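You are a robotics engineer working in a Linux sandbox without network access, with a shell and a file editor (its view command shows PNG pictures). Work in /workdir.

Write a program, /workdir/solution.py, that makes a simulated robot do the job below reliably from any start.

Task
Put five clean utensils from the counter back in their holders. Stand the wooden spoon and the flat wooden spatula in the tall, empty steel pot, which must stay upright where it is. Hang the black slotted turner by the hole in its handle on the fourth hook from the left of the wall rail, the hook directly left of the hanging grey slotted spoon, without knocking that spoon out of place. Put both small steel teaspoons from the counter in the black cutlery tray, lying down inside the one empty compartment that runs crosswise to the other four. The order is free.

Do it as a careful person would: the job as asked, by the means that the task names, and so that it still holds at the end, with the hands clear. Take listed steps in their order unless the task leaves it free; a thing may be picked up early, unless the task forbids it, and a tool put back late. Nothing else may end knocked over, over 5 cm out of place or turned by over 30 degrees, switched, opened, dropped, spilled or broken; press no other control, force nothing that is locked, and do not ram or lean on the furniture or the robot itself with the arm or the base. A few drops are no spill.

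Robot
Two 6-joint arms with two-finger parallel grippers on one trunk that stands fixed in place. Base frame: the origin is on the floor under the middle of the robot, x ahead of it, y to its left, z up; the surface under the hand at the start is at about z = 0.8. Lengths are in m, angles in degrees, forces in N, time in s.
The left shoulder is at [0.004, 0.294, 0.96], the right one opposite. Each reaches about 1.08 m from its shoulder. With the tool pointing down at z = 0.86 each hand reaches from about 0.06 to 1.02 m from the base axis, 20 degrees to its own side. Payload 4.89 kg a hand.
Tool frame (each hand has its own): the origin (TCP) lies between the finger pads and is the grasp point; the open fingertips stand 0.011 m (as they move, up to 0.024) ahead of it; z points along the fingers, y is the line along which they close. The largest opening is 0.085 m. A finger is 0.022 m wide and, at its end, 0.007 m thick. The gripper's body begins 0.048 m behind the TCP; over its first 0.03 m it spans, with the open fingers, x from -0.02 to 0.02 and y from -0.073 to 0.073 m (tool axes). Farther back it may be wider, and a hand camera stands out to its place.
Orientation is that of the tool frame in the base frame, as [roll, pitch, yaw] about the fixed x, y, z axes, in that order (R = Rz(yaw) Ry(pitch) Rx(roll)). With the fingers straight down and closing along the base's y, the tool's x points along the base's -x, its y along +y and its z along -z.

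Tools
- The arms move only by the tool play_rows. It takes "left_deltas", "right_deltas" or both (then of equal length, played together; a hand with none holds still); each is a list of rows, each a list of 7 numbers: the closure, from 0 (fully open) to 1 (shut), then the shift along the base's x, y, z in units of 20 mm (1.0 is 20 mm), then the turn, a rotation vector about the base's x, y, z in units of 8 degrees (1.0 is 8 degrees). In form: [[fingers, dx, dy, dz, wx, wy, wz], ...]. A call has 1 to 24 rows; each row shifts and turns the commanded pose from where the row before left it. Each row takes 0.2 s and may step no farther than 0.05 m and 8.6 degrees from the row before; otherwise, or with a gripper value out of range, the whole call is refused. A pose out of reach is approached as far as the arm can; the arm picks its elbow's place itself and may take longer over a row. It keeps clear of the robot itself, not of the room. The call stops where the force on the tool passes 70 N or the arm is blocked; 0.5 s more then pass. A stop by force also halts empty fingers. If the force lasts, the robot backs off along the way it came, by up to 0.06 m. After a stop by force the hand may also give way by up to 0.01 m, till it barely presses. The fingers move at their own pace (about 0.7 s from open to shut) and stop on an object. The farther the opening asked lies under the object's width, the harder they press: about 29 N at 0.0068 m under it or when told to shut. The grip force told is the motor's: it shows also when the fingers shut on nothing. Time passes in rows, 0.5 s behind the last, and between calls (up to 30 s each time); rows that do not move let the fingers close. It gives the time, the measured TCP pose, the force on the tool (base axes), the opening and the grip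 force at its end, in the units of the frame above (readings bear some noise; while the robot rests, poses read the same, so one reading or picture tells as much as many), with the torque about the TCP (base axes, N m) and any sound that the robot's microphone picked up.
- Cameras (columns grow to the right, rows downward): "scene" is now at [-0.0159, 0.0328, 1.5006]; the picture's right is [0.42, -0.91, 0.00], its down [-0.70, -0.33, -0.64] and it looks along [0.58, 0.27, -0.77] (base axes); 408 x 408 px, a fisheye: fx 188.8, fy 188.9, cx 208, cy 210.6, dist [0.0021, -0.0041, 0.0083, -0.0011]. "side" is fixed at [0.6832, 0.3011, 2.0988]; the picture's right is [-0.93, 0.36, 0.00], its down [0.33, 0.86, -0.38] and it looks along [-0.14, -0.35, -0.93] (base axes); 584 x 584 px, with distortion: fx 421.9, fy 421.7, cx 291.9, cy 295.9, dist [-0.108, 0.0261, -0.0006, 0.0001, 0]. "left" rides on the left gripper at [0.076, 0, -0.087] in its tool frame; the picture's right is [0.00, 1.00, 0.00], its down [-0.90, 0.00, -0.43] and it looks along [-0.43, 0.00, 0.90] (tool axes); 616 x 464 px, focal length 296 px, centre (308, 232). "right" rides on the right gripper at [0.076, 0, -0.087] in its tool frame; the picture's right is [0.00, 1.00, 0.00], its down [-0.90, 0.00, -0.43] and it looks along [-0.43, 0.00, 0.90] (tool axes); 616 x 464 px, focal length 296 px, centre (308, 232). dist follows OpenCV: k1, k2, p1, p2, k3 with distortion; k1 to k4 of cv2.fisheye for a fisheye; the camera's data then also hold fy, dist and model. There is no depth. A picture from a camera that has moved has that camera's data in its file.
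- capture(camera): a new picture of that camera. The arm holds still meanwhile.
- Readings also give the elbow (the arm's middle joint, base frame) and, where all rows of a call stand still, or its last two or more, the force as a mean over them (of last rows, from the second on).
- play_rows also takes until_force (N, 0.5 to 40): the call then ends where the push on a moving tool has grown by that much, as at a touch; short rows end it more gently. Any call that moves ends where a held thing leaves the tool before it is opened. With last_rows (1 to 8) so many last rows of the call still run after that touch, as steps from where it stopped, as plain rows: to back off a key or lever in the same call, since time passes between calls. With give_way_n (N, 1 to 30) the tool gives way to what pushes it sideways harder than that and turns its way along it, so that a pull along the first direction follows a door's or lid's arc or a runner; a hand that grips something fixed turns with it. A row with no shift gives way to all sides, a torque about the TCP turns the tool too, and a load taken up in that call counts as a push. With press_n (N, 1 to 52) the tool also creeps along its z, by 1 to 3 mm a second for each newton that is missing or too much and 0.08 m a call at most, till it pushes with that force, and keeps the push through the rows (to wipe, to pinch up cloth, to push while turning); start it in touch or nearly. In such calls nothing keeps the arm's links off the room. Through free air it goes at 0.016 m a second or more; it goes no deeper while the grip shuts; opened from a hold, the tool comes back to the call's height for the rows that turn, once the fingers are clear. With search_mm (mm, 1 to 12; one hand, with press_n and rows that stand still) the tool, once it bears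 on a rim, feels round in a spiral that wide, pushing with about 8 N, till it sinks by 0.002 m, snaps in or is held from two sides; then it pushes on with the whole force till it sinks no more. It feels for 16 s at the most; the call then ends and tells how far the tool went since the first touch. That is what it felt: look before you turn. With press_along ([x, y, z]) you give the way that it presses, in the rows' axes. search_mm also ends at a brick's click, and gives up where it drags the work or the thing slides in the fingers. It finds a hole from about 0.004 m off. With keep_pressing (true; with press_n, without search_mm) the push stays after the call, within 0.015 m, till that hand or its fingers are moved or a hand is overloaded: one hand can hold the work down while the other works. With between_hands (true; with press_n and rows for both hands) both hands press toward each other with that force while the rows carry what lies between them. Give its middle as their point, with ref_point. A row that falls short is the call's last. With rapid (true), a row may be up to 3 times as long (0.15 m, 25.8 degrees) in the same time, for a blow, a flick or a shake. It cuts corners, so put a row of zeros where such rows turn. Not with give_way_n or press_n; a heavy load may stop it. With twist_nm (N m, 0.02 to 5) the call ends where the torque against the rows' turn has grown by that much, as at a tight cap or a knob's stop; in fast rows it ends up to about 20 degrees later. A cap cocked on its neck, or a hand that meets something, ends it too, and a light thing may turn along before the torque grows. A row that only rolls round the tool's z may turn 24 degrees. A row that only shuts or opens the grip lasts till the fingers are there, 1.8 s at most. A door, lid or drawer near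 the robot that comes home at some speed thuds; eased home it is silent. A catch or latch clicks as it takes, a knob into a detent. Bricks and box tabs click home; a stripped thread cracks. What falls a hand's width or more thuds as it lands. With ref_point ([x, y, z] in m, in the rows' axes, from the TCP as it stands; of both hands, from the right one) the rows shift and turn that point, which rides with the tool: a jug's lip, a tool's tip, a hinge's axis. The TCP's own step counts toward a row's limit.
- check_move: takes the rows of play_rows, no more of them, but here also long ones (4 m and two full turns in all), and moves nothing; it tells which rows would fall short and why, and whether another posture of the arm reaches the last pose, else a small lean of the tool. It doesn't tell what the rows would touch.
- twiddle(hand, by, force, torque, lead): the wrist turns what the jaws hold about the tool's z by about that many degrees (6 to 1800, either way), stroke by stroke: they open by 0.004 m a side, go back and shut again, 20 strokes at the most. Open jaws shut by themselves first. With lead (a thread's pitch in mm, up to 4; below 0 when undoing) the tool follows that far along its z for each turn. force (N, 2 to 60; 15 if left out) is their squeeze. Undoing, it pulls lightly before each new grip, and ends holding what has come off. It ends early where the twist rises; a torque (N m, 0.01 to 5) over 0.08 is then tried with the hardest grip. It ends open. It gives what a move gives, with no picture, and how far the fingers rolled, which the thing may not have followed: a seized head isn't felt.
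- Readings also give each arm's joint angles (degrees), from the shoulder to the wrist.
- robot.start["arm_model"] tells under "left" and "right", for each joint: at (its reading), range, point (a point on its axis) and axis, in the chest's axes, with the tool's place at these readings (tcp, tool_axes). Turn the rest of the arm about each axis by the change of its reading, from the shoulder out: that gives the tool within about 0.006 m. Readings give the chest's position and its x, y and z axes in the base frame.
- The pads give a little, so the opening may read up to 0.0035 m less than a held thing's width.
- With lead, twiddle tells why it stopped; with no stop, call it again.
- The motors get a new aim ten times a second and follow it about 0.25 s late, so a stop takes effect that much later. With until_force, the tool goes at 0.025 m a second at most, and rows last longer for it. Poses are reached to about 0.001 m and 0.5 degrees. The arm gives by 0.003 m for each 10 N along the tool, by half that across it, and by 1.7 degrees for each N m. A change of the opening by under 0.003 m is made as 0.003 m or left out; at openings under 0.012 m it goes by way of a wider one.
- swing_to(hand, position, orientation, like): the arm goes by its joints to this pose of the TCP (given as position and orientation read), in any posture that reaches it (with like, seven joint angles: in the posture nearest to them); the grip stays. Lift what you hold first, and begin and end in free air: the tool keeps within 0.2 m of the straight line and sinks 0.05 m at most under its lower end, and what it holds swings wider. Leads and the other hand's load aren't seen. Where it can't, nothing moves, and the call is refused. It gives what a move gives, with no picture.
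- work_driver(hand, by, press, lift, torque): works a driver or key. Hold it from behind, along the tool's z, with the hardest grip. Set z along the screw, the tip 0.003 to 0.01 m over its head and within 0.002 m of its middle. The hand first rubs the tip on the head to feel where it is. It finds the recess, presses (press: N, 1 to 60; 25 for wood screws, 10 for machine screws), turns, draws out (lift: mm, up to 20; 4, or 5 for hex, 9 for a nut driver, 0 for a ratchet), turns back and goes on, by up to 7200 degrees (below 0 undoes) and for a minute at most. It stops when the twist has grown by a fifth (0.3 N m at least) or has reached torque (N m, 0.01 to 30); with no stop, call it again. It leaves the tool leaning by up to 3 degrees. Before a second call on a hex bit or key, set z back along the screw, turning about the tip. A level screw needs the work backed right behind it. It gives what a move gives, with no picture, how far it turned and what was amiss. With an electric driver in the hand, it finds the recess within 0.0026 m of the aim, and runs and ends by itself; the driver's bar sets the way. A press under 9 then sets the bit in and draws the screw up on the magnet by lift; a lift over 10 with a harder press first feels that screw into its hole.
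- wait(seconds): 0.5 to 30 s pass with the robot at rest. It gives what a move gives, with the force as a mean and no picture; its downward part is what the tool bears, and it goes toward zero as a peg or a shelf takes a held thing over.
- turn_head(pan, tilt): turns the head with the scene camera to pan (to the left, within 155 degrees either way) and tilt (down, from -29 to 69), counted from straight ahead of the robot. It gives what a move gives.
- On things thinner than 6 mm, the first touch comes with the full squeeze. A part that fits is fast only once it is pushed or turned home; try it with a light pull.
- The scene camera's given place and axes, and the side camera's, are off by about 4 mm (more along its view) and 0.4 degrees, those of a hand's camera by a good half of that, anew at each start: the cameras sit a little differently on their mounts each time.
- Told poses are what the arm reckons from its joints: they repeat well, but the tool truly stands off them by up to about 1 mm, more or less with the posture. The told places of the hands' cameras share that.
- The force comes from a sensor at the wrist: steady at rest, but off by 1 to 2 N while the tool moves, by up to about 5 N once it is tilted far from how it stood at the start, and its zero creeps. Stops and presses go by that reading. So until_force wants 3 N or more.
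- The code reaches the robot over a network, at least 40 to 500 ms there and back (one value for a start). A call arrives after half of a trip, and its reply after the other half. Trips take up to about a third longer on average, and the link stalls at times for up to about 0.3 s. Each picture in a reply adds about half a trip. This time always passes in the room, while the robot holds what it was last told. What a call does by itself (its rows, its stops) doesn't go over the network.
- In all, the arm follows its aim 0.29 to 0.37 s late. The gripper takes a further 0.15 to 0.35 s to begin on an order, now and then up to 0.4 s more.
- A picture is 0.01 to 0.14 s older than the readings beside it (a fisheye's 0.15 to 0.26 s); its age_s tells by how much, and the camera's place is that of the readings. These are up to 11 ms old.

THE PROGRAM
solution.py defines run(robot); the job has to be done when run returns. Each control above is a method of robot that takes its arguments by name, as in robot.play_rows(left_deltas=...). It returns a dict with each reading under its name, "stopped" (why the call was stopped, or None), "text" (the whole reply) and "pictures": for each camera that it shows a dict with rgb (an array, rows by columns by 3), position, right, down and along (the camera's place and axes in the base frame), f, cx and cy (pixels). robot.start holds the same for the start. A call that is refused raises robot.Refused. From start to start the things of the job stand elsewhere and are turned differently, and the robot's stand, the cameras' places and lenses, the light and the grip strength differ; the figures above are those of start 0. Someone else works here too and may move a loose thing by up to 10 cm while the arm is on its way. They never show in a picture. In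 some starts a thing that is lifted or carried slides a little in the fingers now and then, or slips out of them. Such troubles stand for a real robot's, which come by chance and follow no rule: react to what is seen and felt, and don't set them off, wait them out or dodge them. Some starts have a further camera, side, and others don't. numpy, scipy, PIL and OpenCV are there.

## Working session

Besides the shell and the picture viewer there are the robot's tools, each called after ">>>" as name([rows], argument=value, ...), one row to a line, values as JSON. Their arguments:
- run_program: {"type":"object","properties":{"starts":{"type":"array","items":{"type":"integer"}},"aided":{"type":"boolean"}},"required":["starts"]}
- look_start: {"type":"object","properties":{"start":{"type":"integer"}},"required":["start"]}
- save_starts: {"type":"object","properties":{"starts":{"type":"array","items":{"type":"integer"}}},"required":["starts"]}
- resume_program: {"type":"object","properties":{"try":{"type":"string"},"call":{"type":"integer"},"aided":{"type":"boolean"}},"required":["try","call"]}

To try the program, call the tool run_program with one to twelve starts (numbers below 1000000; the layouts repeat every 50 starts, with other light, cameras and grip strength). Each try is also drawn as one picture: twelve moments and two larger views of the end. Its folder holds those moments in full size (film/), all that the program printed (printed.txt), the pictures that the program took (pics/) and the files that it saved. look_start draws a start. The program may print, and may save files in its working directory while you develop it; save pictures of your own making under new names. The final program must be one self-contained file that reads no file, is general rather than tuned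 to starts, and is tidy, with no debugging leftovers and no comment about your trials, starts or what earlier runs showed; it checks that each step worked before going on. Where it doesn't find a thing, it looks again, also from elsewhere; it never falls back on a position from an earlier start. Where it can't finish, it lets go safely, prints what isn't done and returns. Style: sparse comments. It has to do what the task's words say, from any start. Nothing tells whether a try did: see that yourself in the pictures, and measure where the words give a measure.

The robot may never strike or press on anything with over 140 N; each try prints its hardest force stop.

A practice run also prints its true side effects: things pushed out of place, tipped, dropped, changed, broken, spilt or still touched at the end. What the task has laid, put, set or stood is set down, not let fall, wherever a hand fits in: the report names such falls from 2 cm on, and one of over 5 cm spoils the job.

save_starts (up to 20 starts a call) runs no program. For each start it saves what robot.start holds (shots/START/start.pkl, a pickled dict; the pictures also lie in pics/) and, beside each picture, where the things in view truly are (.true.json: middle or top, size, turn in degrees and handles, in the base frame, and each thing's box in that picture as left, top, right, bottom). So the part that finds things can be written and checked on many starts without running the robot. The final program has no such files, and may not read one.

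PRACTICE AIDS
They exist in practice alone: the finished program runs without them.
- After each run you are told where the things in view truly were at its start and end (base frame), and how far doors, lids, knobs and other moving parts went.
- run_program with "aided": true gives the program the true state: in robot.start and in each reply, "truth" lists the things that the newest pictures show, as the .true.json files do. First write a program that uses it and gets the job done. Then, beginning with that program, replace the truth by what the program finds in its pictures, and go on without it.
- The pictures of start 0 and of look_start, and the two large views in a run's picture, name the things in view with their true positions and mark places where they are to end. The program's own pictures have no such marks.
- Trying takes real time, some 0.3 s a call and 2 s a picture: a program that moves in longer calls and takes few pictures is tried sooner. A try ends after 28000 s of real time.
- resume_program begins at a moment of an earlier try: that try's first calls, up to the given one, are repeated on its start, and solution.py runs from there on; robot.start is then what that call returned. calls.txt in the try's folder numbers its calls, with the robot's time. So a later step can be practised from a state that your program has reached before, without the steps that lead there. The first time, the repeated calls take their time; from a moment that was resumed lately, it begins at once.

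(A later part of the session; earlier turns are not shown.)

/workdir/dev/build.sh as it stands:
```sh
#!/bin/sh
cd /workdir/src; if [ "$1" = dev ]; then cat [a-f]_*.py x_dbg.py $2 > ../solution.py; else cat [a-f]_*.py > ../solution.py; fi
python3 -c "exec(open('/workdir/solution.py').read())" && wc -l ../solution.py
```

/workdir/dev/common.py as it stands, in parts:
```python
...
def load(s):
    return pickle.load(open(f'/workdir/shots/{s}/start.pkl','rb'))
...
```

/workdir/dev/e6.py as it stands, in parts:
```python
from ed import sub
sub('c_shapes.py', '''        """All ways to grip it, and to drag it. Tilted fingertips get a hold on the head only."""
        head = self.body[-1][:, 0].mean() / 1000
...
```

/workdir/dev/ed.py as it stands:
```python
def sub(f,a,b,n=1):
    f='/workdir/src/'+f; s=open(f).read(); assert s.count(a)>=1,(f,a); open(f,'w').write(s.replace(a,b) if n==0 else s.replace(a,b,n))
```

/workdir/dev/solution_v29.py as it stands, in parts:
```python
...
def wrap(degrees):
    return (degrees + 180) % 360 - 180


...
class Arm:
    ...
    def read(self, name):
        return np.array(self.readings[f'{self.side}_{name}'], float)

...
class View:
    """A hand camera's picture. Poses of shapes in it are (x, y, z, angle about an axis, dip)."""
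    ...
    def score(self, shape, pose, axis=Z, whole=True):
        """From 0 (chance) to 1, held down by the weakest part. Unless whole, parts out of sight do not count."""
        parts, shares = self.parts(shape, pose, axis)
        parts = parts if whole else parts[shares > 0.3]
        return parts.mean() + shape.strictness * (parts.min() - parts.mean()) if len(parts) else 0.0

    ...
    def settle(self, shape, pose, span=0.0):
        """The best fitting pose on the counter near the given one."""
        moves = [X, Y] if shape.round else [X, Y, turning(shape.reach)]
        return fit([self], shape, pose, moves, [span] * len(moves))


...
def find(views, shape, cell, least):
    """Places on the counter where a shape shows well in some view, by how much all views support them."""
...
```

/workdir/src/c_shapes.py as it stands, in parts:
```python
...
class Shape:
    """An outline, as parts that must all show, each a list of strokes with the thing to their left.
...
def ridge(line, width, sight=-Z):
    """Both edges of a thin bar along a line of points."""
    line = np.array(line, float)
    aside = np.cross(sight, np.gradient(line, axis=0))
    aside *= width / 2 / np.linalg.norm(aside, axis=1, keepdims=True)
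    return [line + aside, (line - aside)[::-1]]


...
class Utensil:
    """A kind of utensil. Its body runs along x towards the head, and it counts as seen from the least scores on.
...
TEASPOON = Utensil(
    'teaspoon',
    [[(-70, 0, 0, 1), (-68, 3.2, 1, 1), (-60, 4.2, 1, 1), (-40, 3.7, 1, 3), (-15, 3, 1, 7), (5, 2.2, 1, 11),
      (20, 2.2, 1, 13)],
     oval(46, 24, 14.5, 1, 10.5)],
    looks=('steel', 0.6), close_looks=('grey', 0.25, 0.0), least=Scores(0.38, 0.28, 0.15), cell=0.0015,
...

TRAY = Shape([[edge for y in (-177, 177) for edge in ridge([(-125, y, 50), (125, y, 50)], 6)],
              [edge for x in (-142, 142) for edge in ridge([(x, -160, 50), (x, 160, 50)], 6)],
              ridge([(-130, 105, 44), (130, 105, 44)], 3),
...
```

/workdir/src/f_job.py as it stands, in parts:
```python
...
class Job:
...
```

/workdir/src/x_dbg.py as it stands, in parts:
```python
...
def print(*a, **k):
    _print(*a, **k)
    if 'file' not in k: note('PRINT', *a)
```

View /workdir/view/a.png

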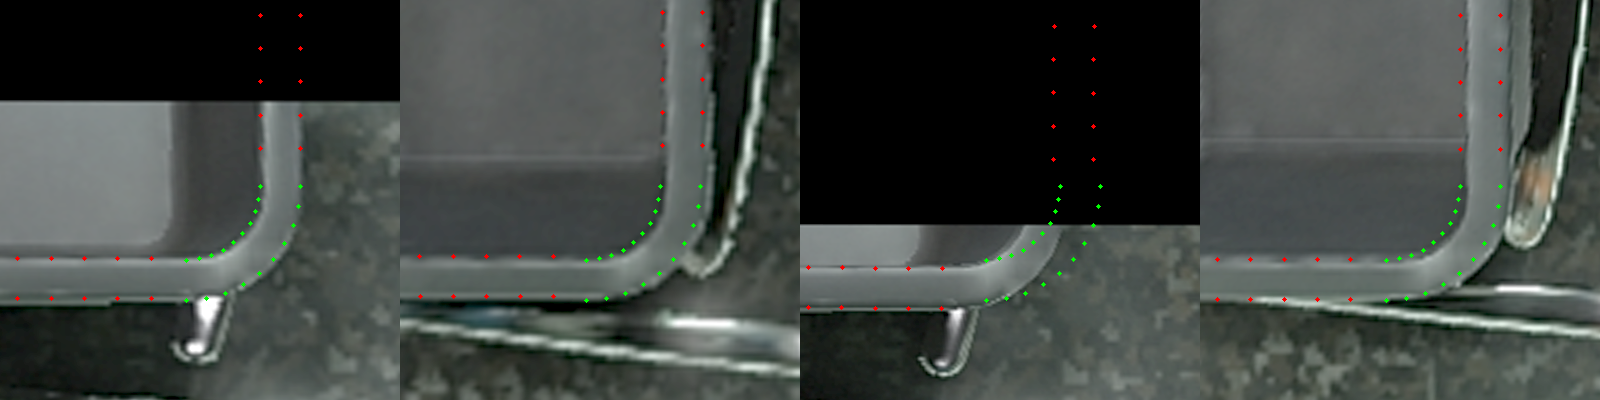

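```bash
cd /workdir/dev; cat > e7.py <<'E'
from ed import sub
sub('c_shapes.py', '''TRAY = Shape([[edge for y in (-177, 177) for edge in ridge([(-125, y, 50), (125, y, 50)], 6)],
''', '''TRAY_END = [(-142, 163), (-140, 170), (-135, 175), (-128, 177), (128, 177), (135, 175), (140, 170), (142, 163)]
TRAY = Shape([[edge for side in (1, -1) for edge in ridge([(x, side * y, 50) for x, y in TRAY_END], 6)],
''')
E
python3 e7.py; cat > tr.py <<'E'
from common import *
ns={}; exec(open('solution_v29.py').read(),ns); OLD=ns['TRAY']
exec(''.join(open(f).read() for f in sorted(glob.glob('/workdir/src/[a-f]_*.py'))))
np.set_printoptions(precision=1,suppress=True)
def mk(p): return View(p,Rotation.from_euler('xyz',p['read'][p['cam']+'_orientation'],degrees=True).as_matrix()@p['off'],p['read'][p['cam']+'_gripper_width'])
for d in sorted(glob.glob('/workdir/runs/028_*'))+sorted(glob.glob('/workdir/runs/024_*'))[:5]:
    fs=sorted(glob.glob(d+'/shot*.pkl')); V=[mk(pickle.load(open(f,'rb'))) for f in [f for f in fs if 'survey' in f][:6]]
    (a,pa),(b,pb)=[find(V,s,0.004,0.45)[0] for s in (OLD,TRAY)]; o=f'{d[-12:]} {a:.2f} {b:.2f} {(pb-pa)[:2]*1000} {wrap(pb[3]-pa[3]):.1f}'
    for f in [f for f in fs if f.endswith('_lay.pkl')][:2]:
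        v=mk(pickle.load(open(f,'rb'))); qa,qb=v.settle(OLD,pa,0.012),v.settle(TRAY,pb,0.012)
        o+=f' | {v.score(OLD,qa,whole=False):.2f} {v.score(TRAY,qb,whole=False):.2f} {(qb-qa)[:2]*1000}'
    print(o)
E
python3 tr.py
```

```text
028_start209 2.13 2.13 [0. 0.] 0.0 | 0.66 0.76 [0. 0.] | 0.74 0.75 [ 0.  -0.1]
028_start210 2.08 2.08 [0. 0.] -0.1 | 0.77 0.77 [0. 0.] | 0.75 0.67 [0. 0.]
028_start214 2.27 2.28 [0. 0.] -0.0 | 0.69 0.74 [0. 0.] | 0.59 0.59 [0. 0.]
028_start215 1.84 1.90 [0. 0.] 0.1 | 0.69 0.65 [0.  0.2] | 0.69 0.69 [0. 0.]
028_start216 2.09 2.10 [0. 0.] -0.0 | 0.56 0.56 [0. 0.] | 0.32 0.30 [ 0.  -0.2]
028_start217 1.83 1.80 [0. 0.] -0.0 | 0.64 0.65 [0.  0.2] | 0.71 0.64 [0. 0.]
028_start220 2.00 2.02 [0. 0.] 0.1 | 0.66 0.63 [0. 0.] | 0.72 0.64 [0. 0.]
028_start223 2.15 2.19 [0.  0.2] 0.0 | 0.58 0.58 [-0.   0.1] | 0.71 0.72 [-0. -0.]
024_start100 1.99 2.01 [0. 0.] 0.0 | 0.65 0.71 [0. 0.] | 0.72 0.64 [0. 0.]
024_start101 2.05 2.05 [0. 0.] -0.0 | 0.55 0.54 [0. 0.] | 0.74 0.65 [0. 0.]
024_start102 1.97 1.98 [ 0. -0.] -0.0 | 0.65 0.62 [ 0. -0.] | 0.71 0.62 [ 0. -0.]
024_start103 1.88 1.91 [0. 0.] 0.1 | 0.51 0.63 [0. 0.] | 0.74 0.66 [0. 0.]
024_start104 2.10 2.11 [ 0. -0.] -0.0 | 0.51 0.50 [0.  0.1] | 0.71 0.64 [0.  0.2]
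```

```bash
cd /workdir; cat > src/x_force.py <<'E'

_choices = Utensil.choices; _drags = Counter()
def _choices2(self):
    n = _drags[self]; cs = _choices(self)
    if n == 0: return [c for c in cs if c.drags]
    if n == 1 and self is not TEASPOON: return [c for c in cs if c.drags and c.tilt[0]]
    return cs
Utensil.choices = _choices2
_drag = Job.drag
def _drag2(self, grasp):
    _drags[grasp.utensil] += 1; _drag(self, grasp)
Job.drag = _drag2
E
dev/build.sh dev x_force.py
```

```text
1206 ../solution.py
```

>>> run_program(starts=[141,142], aided=true)

```text
start 141: the program ran to its end; ended at 1994 s after 787 calls; force stops 0; side effects: none; picture: runs/038_start141/film.png
truly, at the start (base frame, m): wooden spoon middle [0.32, 0.17, 0.808], turned -90.0 degrees; oil pot top [0.504, 0.231, 0.804], turned 175.0 degrees; wooden spatula middle [0.24, 0.17, 0.806], turned -90.0 degrees; turner middle [0.54, 0.04, 0.81], turned -180.0 degrees; fourth utensil rail hook top [0.887, -0.007, 1.405], turned -90.0 degrees; teaspoon middle [0.639, 0.241, 0.807], turned -90.0 degrees; cutlery tray top [0.39, -0.042, 0.804], turned 0.0 degrees; teaspoon middle [0.62, -0.188, 0.807], turned 81.0 degrees; slotted spoon middle [0.888, -0.1, 1.247], turned 173.0 degrees; soup spoon middle [0.505, -0.243, 0.813], turned -96.0 degrees; spoon middle [0.436, -0.243, 0.813], turned -96.0 degrees; sponge middle [0.488, -0.395, 0.816]; soup spoon middle [0.479, -0.183, 0.813], turned 84.0 degrees; cutlery tray middle [0.39, -0.18, 0.825], turned 0.0 degrees; spoon middle [0.412, -0.183, 0.813], turned 84.0 degrees
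truly, at the end (base frame, m): wooden spoon middle [0.539, 0.234, 0.932], turned -175.0 degrees; oil pot top [0.5, 0.232, 0.804], turned 173.0 degrees; wooden spatula middle [0.546, 0.216, 0.914], turned 164.0 degrees; turner middle [0.554, 0.087, 0.81], turned 179.0 degrees; fourth utensil rail hook top [0.887, -0.007, 1.405], turned -90.0 degrees; teaspoon middle [0.429, -0.043, 0.814], turned -174.0 degrees; cutlery tray top [0.39, -0.042, 0.804], turned 0.0 degrees; teaspoon middle [0.352, -0.038, 0.811], turned 163.0 degrees; slotted spoon middle [0.888, -0.1, 1.247], turned 173.0 degrees; right burner knob middle [0.511, 0.607, 0.858], turned to -0.0 degrees (shut 0.0, open 170.0); pan support middle [0.632, 0.561, 0.912], turned -94.0 degrees; middle burner knob middle [0.517, 0.77, 0.858], turned to -0.0 degrees (shut 0.0, open 170.0); fried thigh middle [0.615, 0.789, 0.938], turned -90.0 degrees; fried drumstick middle [0.565, 0.838, 0.936], turned -90.0 degrees; sponge middle [0.488, -0.395, 0.816]; mesh colander middle [0.609, 0.848, 0.945], turned -90.0 degrees
truly, parts that move: right burner knob turns from 0 (shut) to 170 (open) degrees: -0 at the start, -0 to -0 on the way, -0 at the end; middle burner knob turns from 0 (shut) to 170 (open) degrees: -0 at the start, -0 to -0 on the way, -0 at the end; kitchen scale tare button slides from 0 (shut) to 2 (open) mm: -0 at the start, -0 to -0 on the way, -0 at the end; second socket switch turns from -7 (shut) to 7 (open) degrees: 7 at the start, 7 to 7 on the way, 7 at the end; socket switch turns from -7 (shut) to 7 (open) degrees: -7 at the start, -7 to -7 on the way, -7 at the end; top right unit drawer slides from 0 (shut) to 595 (open) mm: 0 at the start, 0 to 0 on the way, 0 at the end
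Setback: room had to be made first at the turner
Setback: the turner is out of reach
Setback: the turner is out of reach
Setback: the turner is out of reach
Setback: the turner is out of reach
Setback: the turner is out of reach
Setback: the turner is out of reach
Setback: the turner is out of reach
Setback: the turner is out of reach
Setback: the turner is out of reach
Setback: the turner is out of reach
Setback: the turner is out of reach
Setback: the turner is out of reach
Not done: the turner on its hook
Setback: room had to be made first at the teaspoon
Setback: the teaspoon slipped out
Setback: the teaspoon slipped out
Done: both teaspoons in the tray
Setback: room had to be made first at the wooden spatula
Setback: room had to be made first at the wooden spatula
Setback: room had to be made first at the wooden spoon
Setback: room had to be made first at the wooden spoon
Done: the wooden spoon and spatula in the pot

start 142: the program ran to its end; ended at 1797 s after 672 calls; force stops 0; side effects: none; picture: runs/038_start142/film.png
truly, at the start (base frame, m): wooden spoon middle [0.363, 0.189, 0.808], turned -87.0 degrees; oil pot top [0.55, 0.214, 0.804], turned -49.0 degrees; wooden spatula middle [0.29, 0.12, 0.806], turned -90.0 degrees; turner middle [0.59, -0.01, 0.81], turned -180.0 degrees; fourth utensil rail hook top [0.937, -0.057, 1.405], turned -90.0 degrees; teaspoon middle [0.706, 0.121, 0.807], turned -89.0 degrees; cutlery tray top [0.44, -0.092, 0.804], turned 0.0 degrees; teaspoon middle [0.654, -0.226, 0.807], turned -108.0 degrees; slotted spoon middle [0.938, -0.15, 1.247], turned 173.0 degrees
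truly, at the end (base frame, m): wooden spoon middle [0.585, 0.215, 0.933], turned -175.0 degrees; oil pot top [0.547, 0.215, 0.804], turned -49.0 degrees; wooden spatula middle [0.593, 0.198, 0.914], turned 164.0 degrees; turner middle [0.577, 0.035, 0.81], turned -171.0 degrees; fourth utensil rail hook top [0.937, -0.057, 1.405], turned -90.0 degrees; teaspoon middle [0.479, -0.094, 0.811], turned -175.0 degrees; cutlery tray top [0.44, -0.092, 0.804], turned 0.0 degrees; teaspoon middle [0.402, -0.087, 0.811], turned -166.0 degrees; slotted spoon middle [0.938, -0.15, 1.247], turned 173.0 degrees; right burner knob middle [0.561, 0.557, 0.858], turned to -0.0 degrees (shut 0.0, open 170.0); middle burner knob middle [0.567, 0.72, 0.858], turned to -0.0 degrees (shut 0.0, open 170.0); fried drumstick middle [0.615, 0.788, 0.936], turned -90.0 degrees; pan support middle [0.682, 0.511, 0.912], turned -94.0 degrees; sponge middle [0.538, -0.445, 0.816]; fried thigh middle [0.665, 0.739, 0.938], turned -90.0 degrees; mesh colander middle [0.659, 0.798, 0.945], turned -90.0 degrees
truly, parts that move: right burner knob turns from 0 (shut) to 170 (open) degrees: -0 at the start, -0 to -0 on the way, -0 at the end; middle burner knob turns from 0 (shut) to 170 (open) degrees: -0 at the start, -0 to -0 on the way, -0 at the end; top right unit drawer slides from 0 (shut) to 595 (open) mm: 0 at the start, 0 to 0 on the way, 0 at the end; kitchen scale tare button slides from 0 (shut) to 2 (open) mm: -0 at the start, -0 to -0 on the way, -0 at the end; socket switch turns from -7 (shut) to 7 (open) degrees: -7 at the start, -7 to -7 on the way, -7 at the end
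Setback: room had to be made first at the turner
Setback: the turner is out of reach
Setback: the turner is out of reach
Setback: the turner is out of reach
Setback: the turner is out of reach
Setback: the turner is out of reach
Setback: the turner is out of reach
Setback: the turner is out of reach
Setback: the turner is out of reach
Setback: the turner is out of reach
Setback: the turner is out of reach
Setback: the turner is out of reach
Setback: the turner is out of reach
Not done: the turner on its hook
Setback: room had to be made first at the teaspoon
Done: both teaspoons in the tray
Setback: room had to be made first at the wooden spatula
Setback: room had to be made first at the wooden spatula
Setback: room had to be made first at the wooden spoon
Setback: room had to be made first at the wooden spoon
Done: the wooden spoon and spatula in the pot
```

```bash
cd /workdir; dev/build.sh; diff dev/solution_v29.py solution.py | grep -c '^[<>]'; awk 'length>120' solution.py; sed -n '/^class Grasp/,/def pose/p' src/e_grasp.py; sed -n '/def take/,/def free_places/p' src/f_job.py; dev/build.sh dev
```

```text
1117 ../solution.py
113
class Grasp:
    """A way to take a lying utensil, or to drag it with the shut fingers set on it.
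    p and R tell where the utensil's frame then stands in the tool's frame."""

    def __init__(self, arm, utensil, place, choice):
        self.drags, flip, spot, (pitch, roll), ahead = choice
        self.arm, self.utensil, self.place, self.choice = arm, utensil, place, choice
        self.heading = place[3] + flip
        self.width, height = utensil.section(spot)
        self.held = np.array([spot, 0, height]) + ahead * bearing(flip)
        self.opening = 0 if self.drags else self.width + 0.014
        frame, R = turn_of(place), tool(flip, pitch, roll)
        hand = hand_outline(self.opening) @ R.T
        depth = (height + hand[:, 2].min()) / R[2, 2]
        self.touch = place[:3] + frame @ (self.held - depth * R[:, 2]), frame @ R
        self.hand = self.touch[0] + hand @ frame.T + Z * 0.005 * self.drags
        self.R = tool(flip, pitch).T
        self.p = Z * (depth + SLACK) - self.R @ self.held

    def possible(self):
        p, R = self.touch
        height = self.place[2] + turn_of(self.place)[2] @ self.held - COUNTER
        return height > 0.005 and R[2, 2] < -0.64 and self.arm.reaches(p + Z * 0.18, R)

    def room(self, obstacles):
        """The room round the hand, up to what is plenty. Obstacles are solid from their points down."""
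        hand = self.hand[self.hand[:, 2] < obstacles[:, 2].max(initial=0) + 0.008]
        above = np.maximum(hand[:, 2:] - obstacles[:, 2], 0)
        return np.sqrt((cdist(hand[:, :2], obstacles[:, :2], 'sqeuclidean') + above ** 2).min(initial=0.008 ** 2))

    def merit(self, obstacles):
        """Points for the room round the hand, less what the choice costs."""
        drags, flip, spot, tilt, ahead = self.choice
        cost = 50 * abs(spot - self.utensil.spots[0]) + abs(self.arm.twist(*self.touch)) / 200
        if drags:
            cost += 12 - 200 * min(self.width, 0.03) + 0.05 * abs(tilt[0]) + 100 * abs(ahead) + (abs(flip) != 90)
        else:
            cost += np.abs(np.subtract(tilt, self.utensil.tilts[0])) @ (0.15, 0.4) + flip / 200
        return np.interp(self.room(obstacles), (0.001, 0.004, 0.008), (-20, 4, 8)) - cost

    def pose(self, point):
    def take(self, kinds, arms=None):
        """Picks up a utensil of one of the kinds, looking at it twice on the way down."""
        listed = [i for i, (kind, _) in enumerate(self.lying) if kind in kinds]
        if not listed:
            raise Setback(f'no {" or ".join(kind.name for kind in kinds)} is in sight')
        utensil, place = self.lying.pop(listed[0])
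        grasp = self.plan(utensil, place, arms or sorted(self.arms, key=lambda arm: arm is not self.nearer_arm(place)))
        arm = grasp.arm
        eye = place[:3] + bearing(grasp.heading) * (0 if grasp.drags else utensil.lying.reach - 0.035) + Z * 0.28
        place = self.confirm(utensil, place, arm.look_down(eye, grasp.heading), whole=True)
        grasp = self.plan(utensil, place, [arm])
        p, R = grasp.touch
        arm.move(p + Z * 0.15, R)
        arm.grip(grasp.opening)
        if arm.feel(p + Z * 0.06, R, pace=0.11):
            raise self.miss(grasp, 'something is in the way')
        if grasp.drags:
            self.drag(grasp)
            raise self.miss(grasp, 'room had to be made first')
        grasp = Grasp(arm, utensil, self.confirm(utensil, place, arm.look(), whole=False), grasp.choice)
        p, R = grasp.touch
        if not arm.feel(p + Z * 0.008, R, pace=0.11):
            arm.feel(p - Z * 0.005, R)
        if arm.pose[0][2] > p[2] + 0.003:
            raise self.miss(grasp, 'a finger came down on something')
        arm.shift(Z * SLACK)
        arm.grip(0)
        if not EMPTY < arm.width < grasp.width + 0.008:
            arm.grip(grasp.opening)
            raise self.miss(grasp, 'the grip failed')
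        arm.load = grasp
        self.carried += 1
        arm.rise(p[2] + 0.135)
        return arm

    def room(self, utensil, place):
        """How far a lying utensil would be from other things and from the counter's front edge."""
        outline = utensil.lying.at(place)
        return cdist(outline[:, :2], self.obstacles()[:, :2]).min(initial=outline[:, 0].min() - FRONT)

    def drag(self, grasp):
        """Presses on a hemmed-in utensil and draws it to where the fingers have room."""
        arm, utensil, (p, R) = grasp.arm, grasp.utensil, grasp.touch

        def room_along(way):
            return sum(self.room(utensil, grasp.place + np.r_[step, 0, 0]) + 4 * grasp.room(self.obstacles() - step)
                       for step in np.linspace(0, way, 6))

        if not arm.feel(p + Z * 0.022, R, pace=0.11):
            arm.feel(p - Z * 0.003, R)
        if arm.pose[0][2] > p[2] + grasp.held[2] + 0.01:
            raise self.miss(grasp, 'a finger came down on something')
        way = max((0.05 * bearing(grasp.heading + turn) for turn in range(0, 360, 15)), key=room_along)
        arm.play(arm.line(arm.aim, (arm.aim[0] + way, R), 0.08), press_n=7, press_along=[0, 0, -1])
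        arm.shift(Z * 0.02)

    def free_places(self, grasp):
1194 ../solution.py
```

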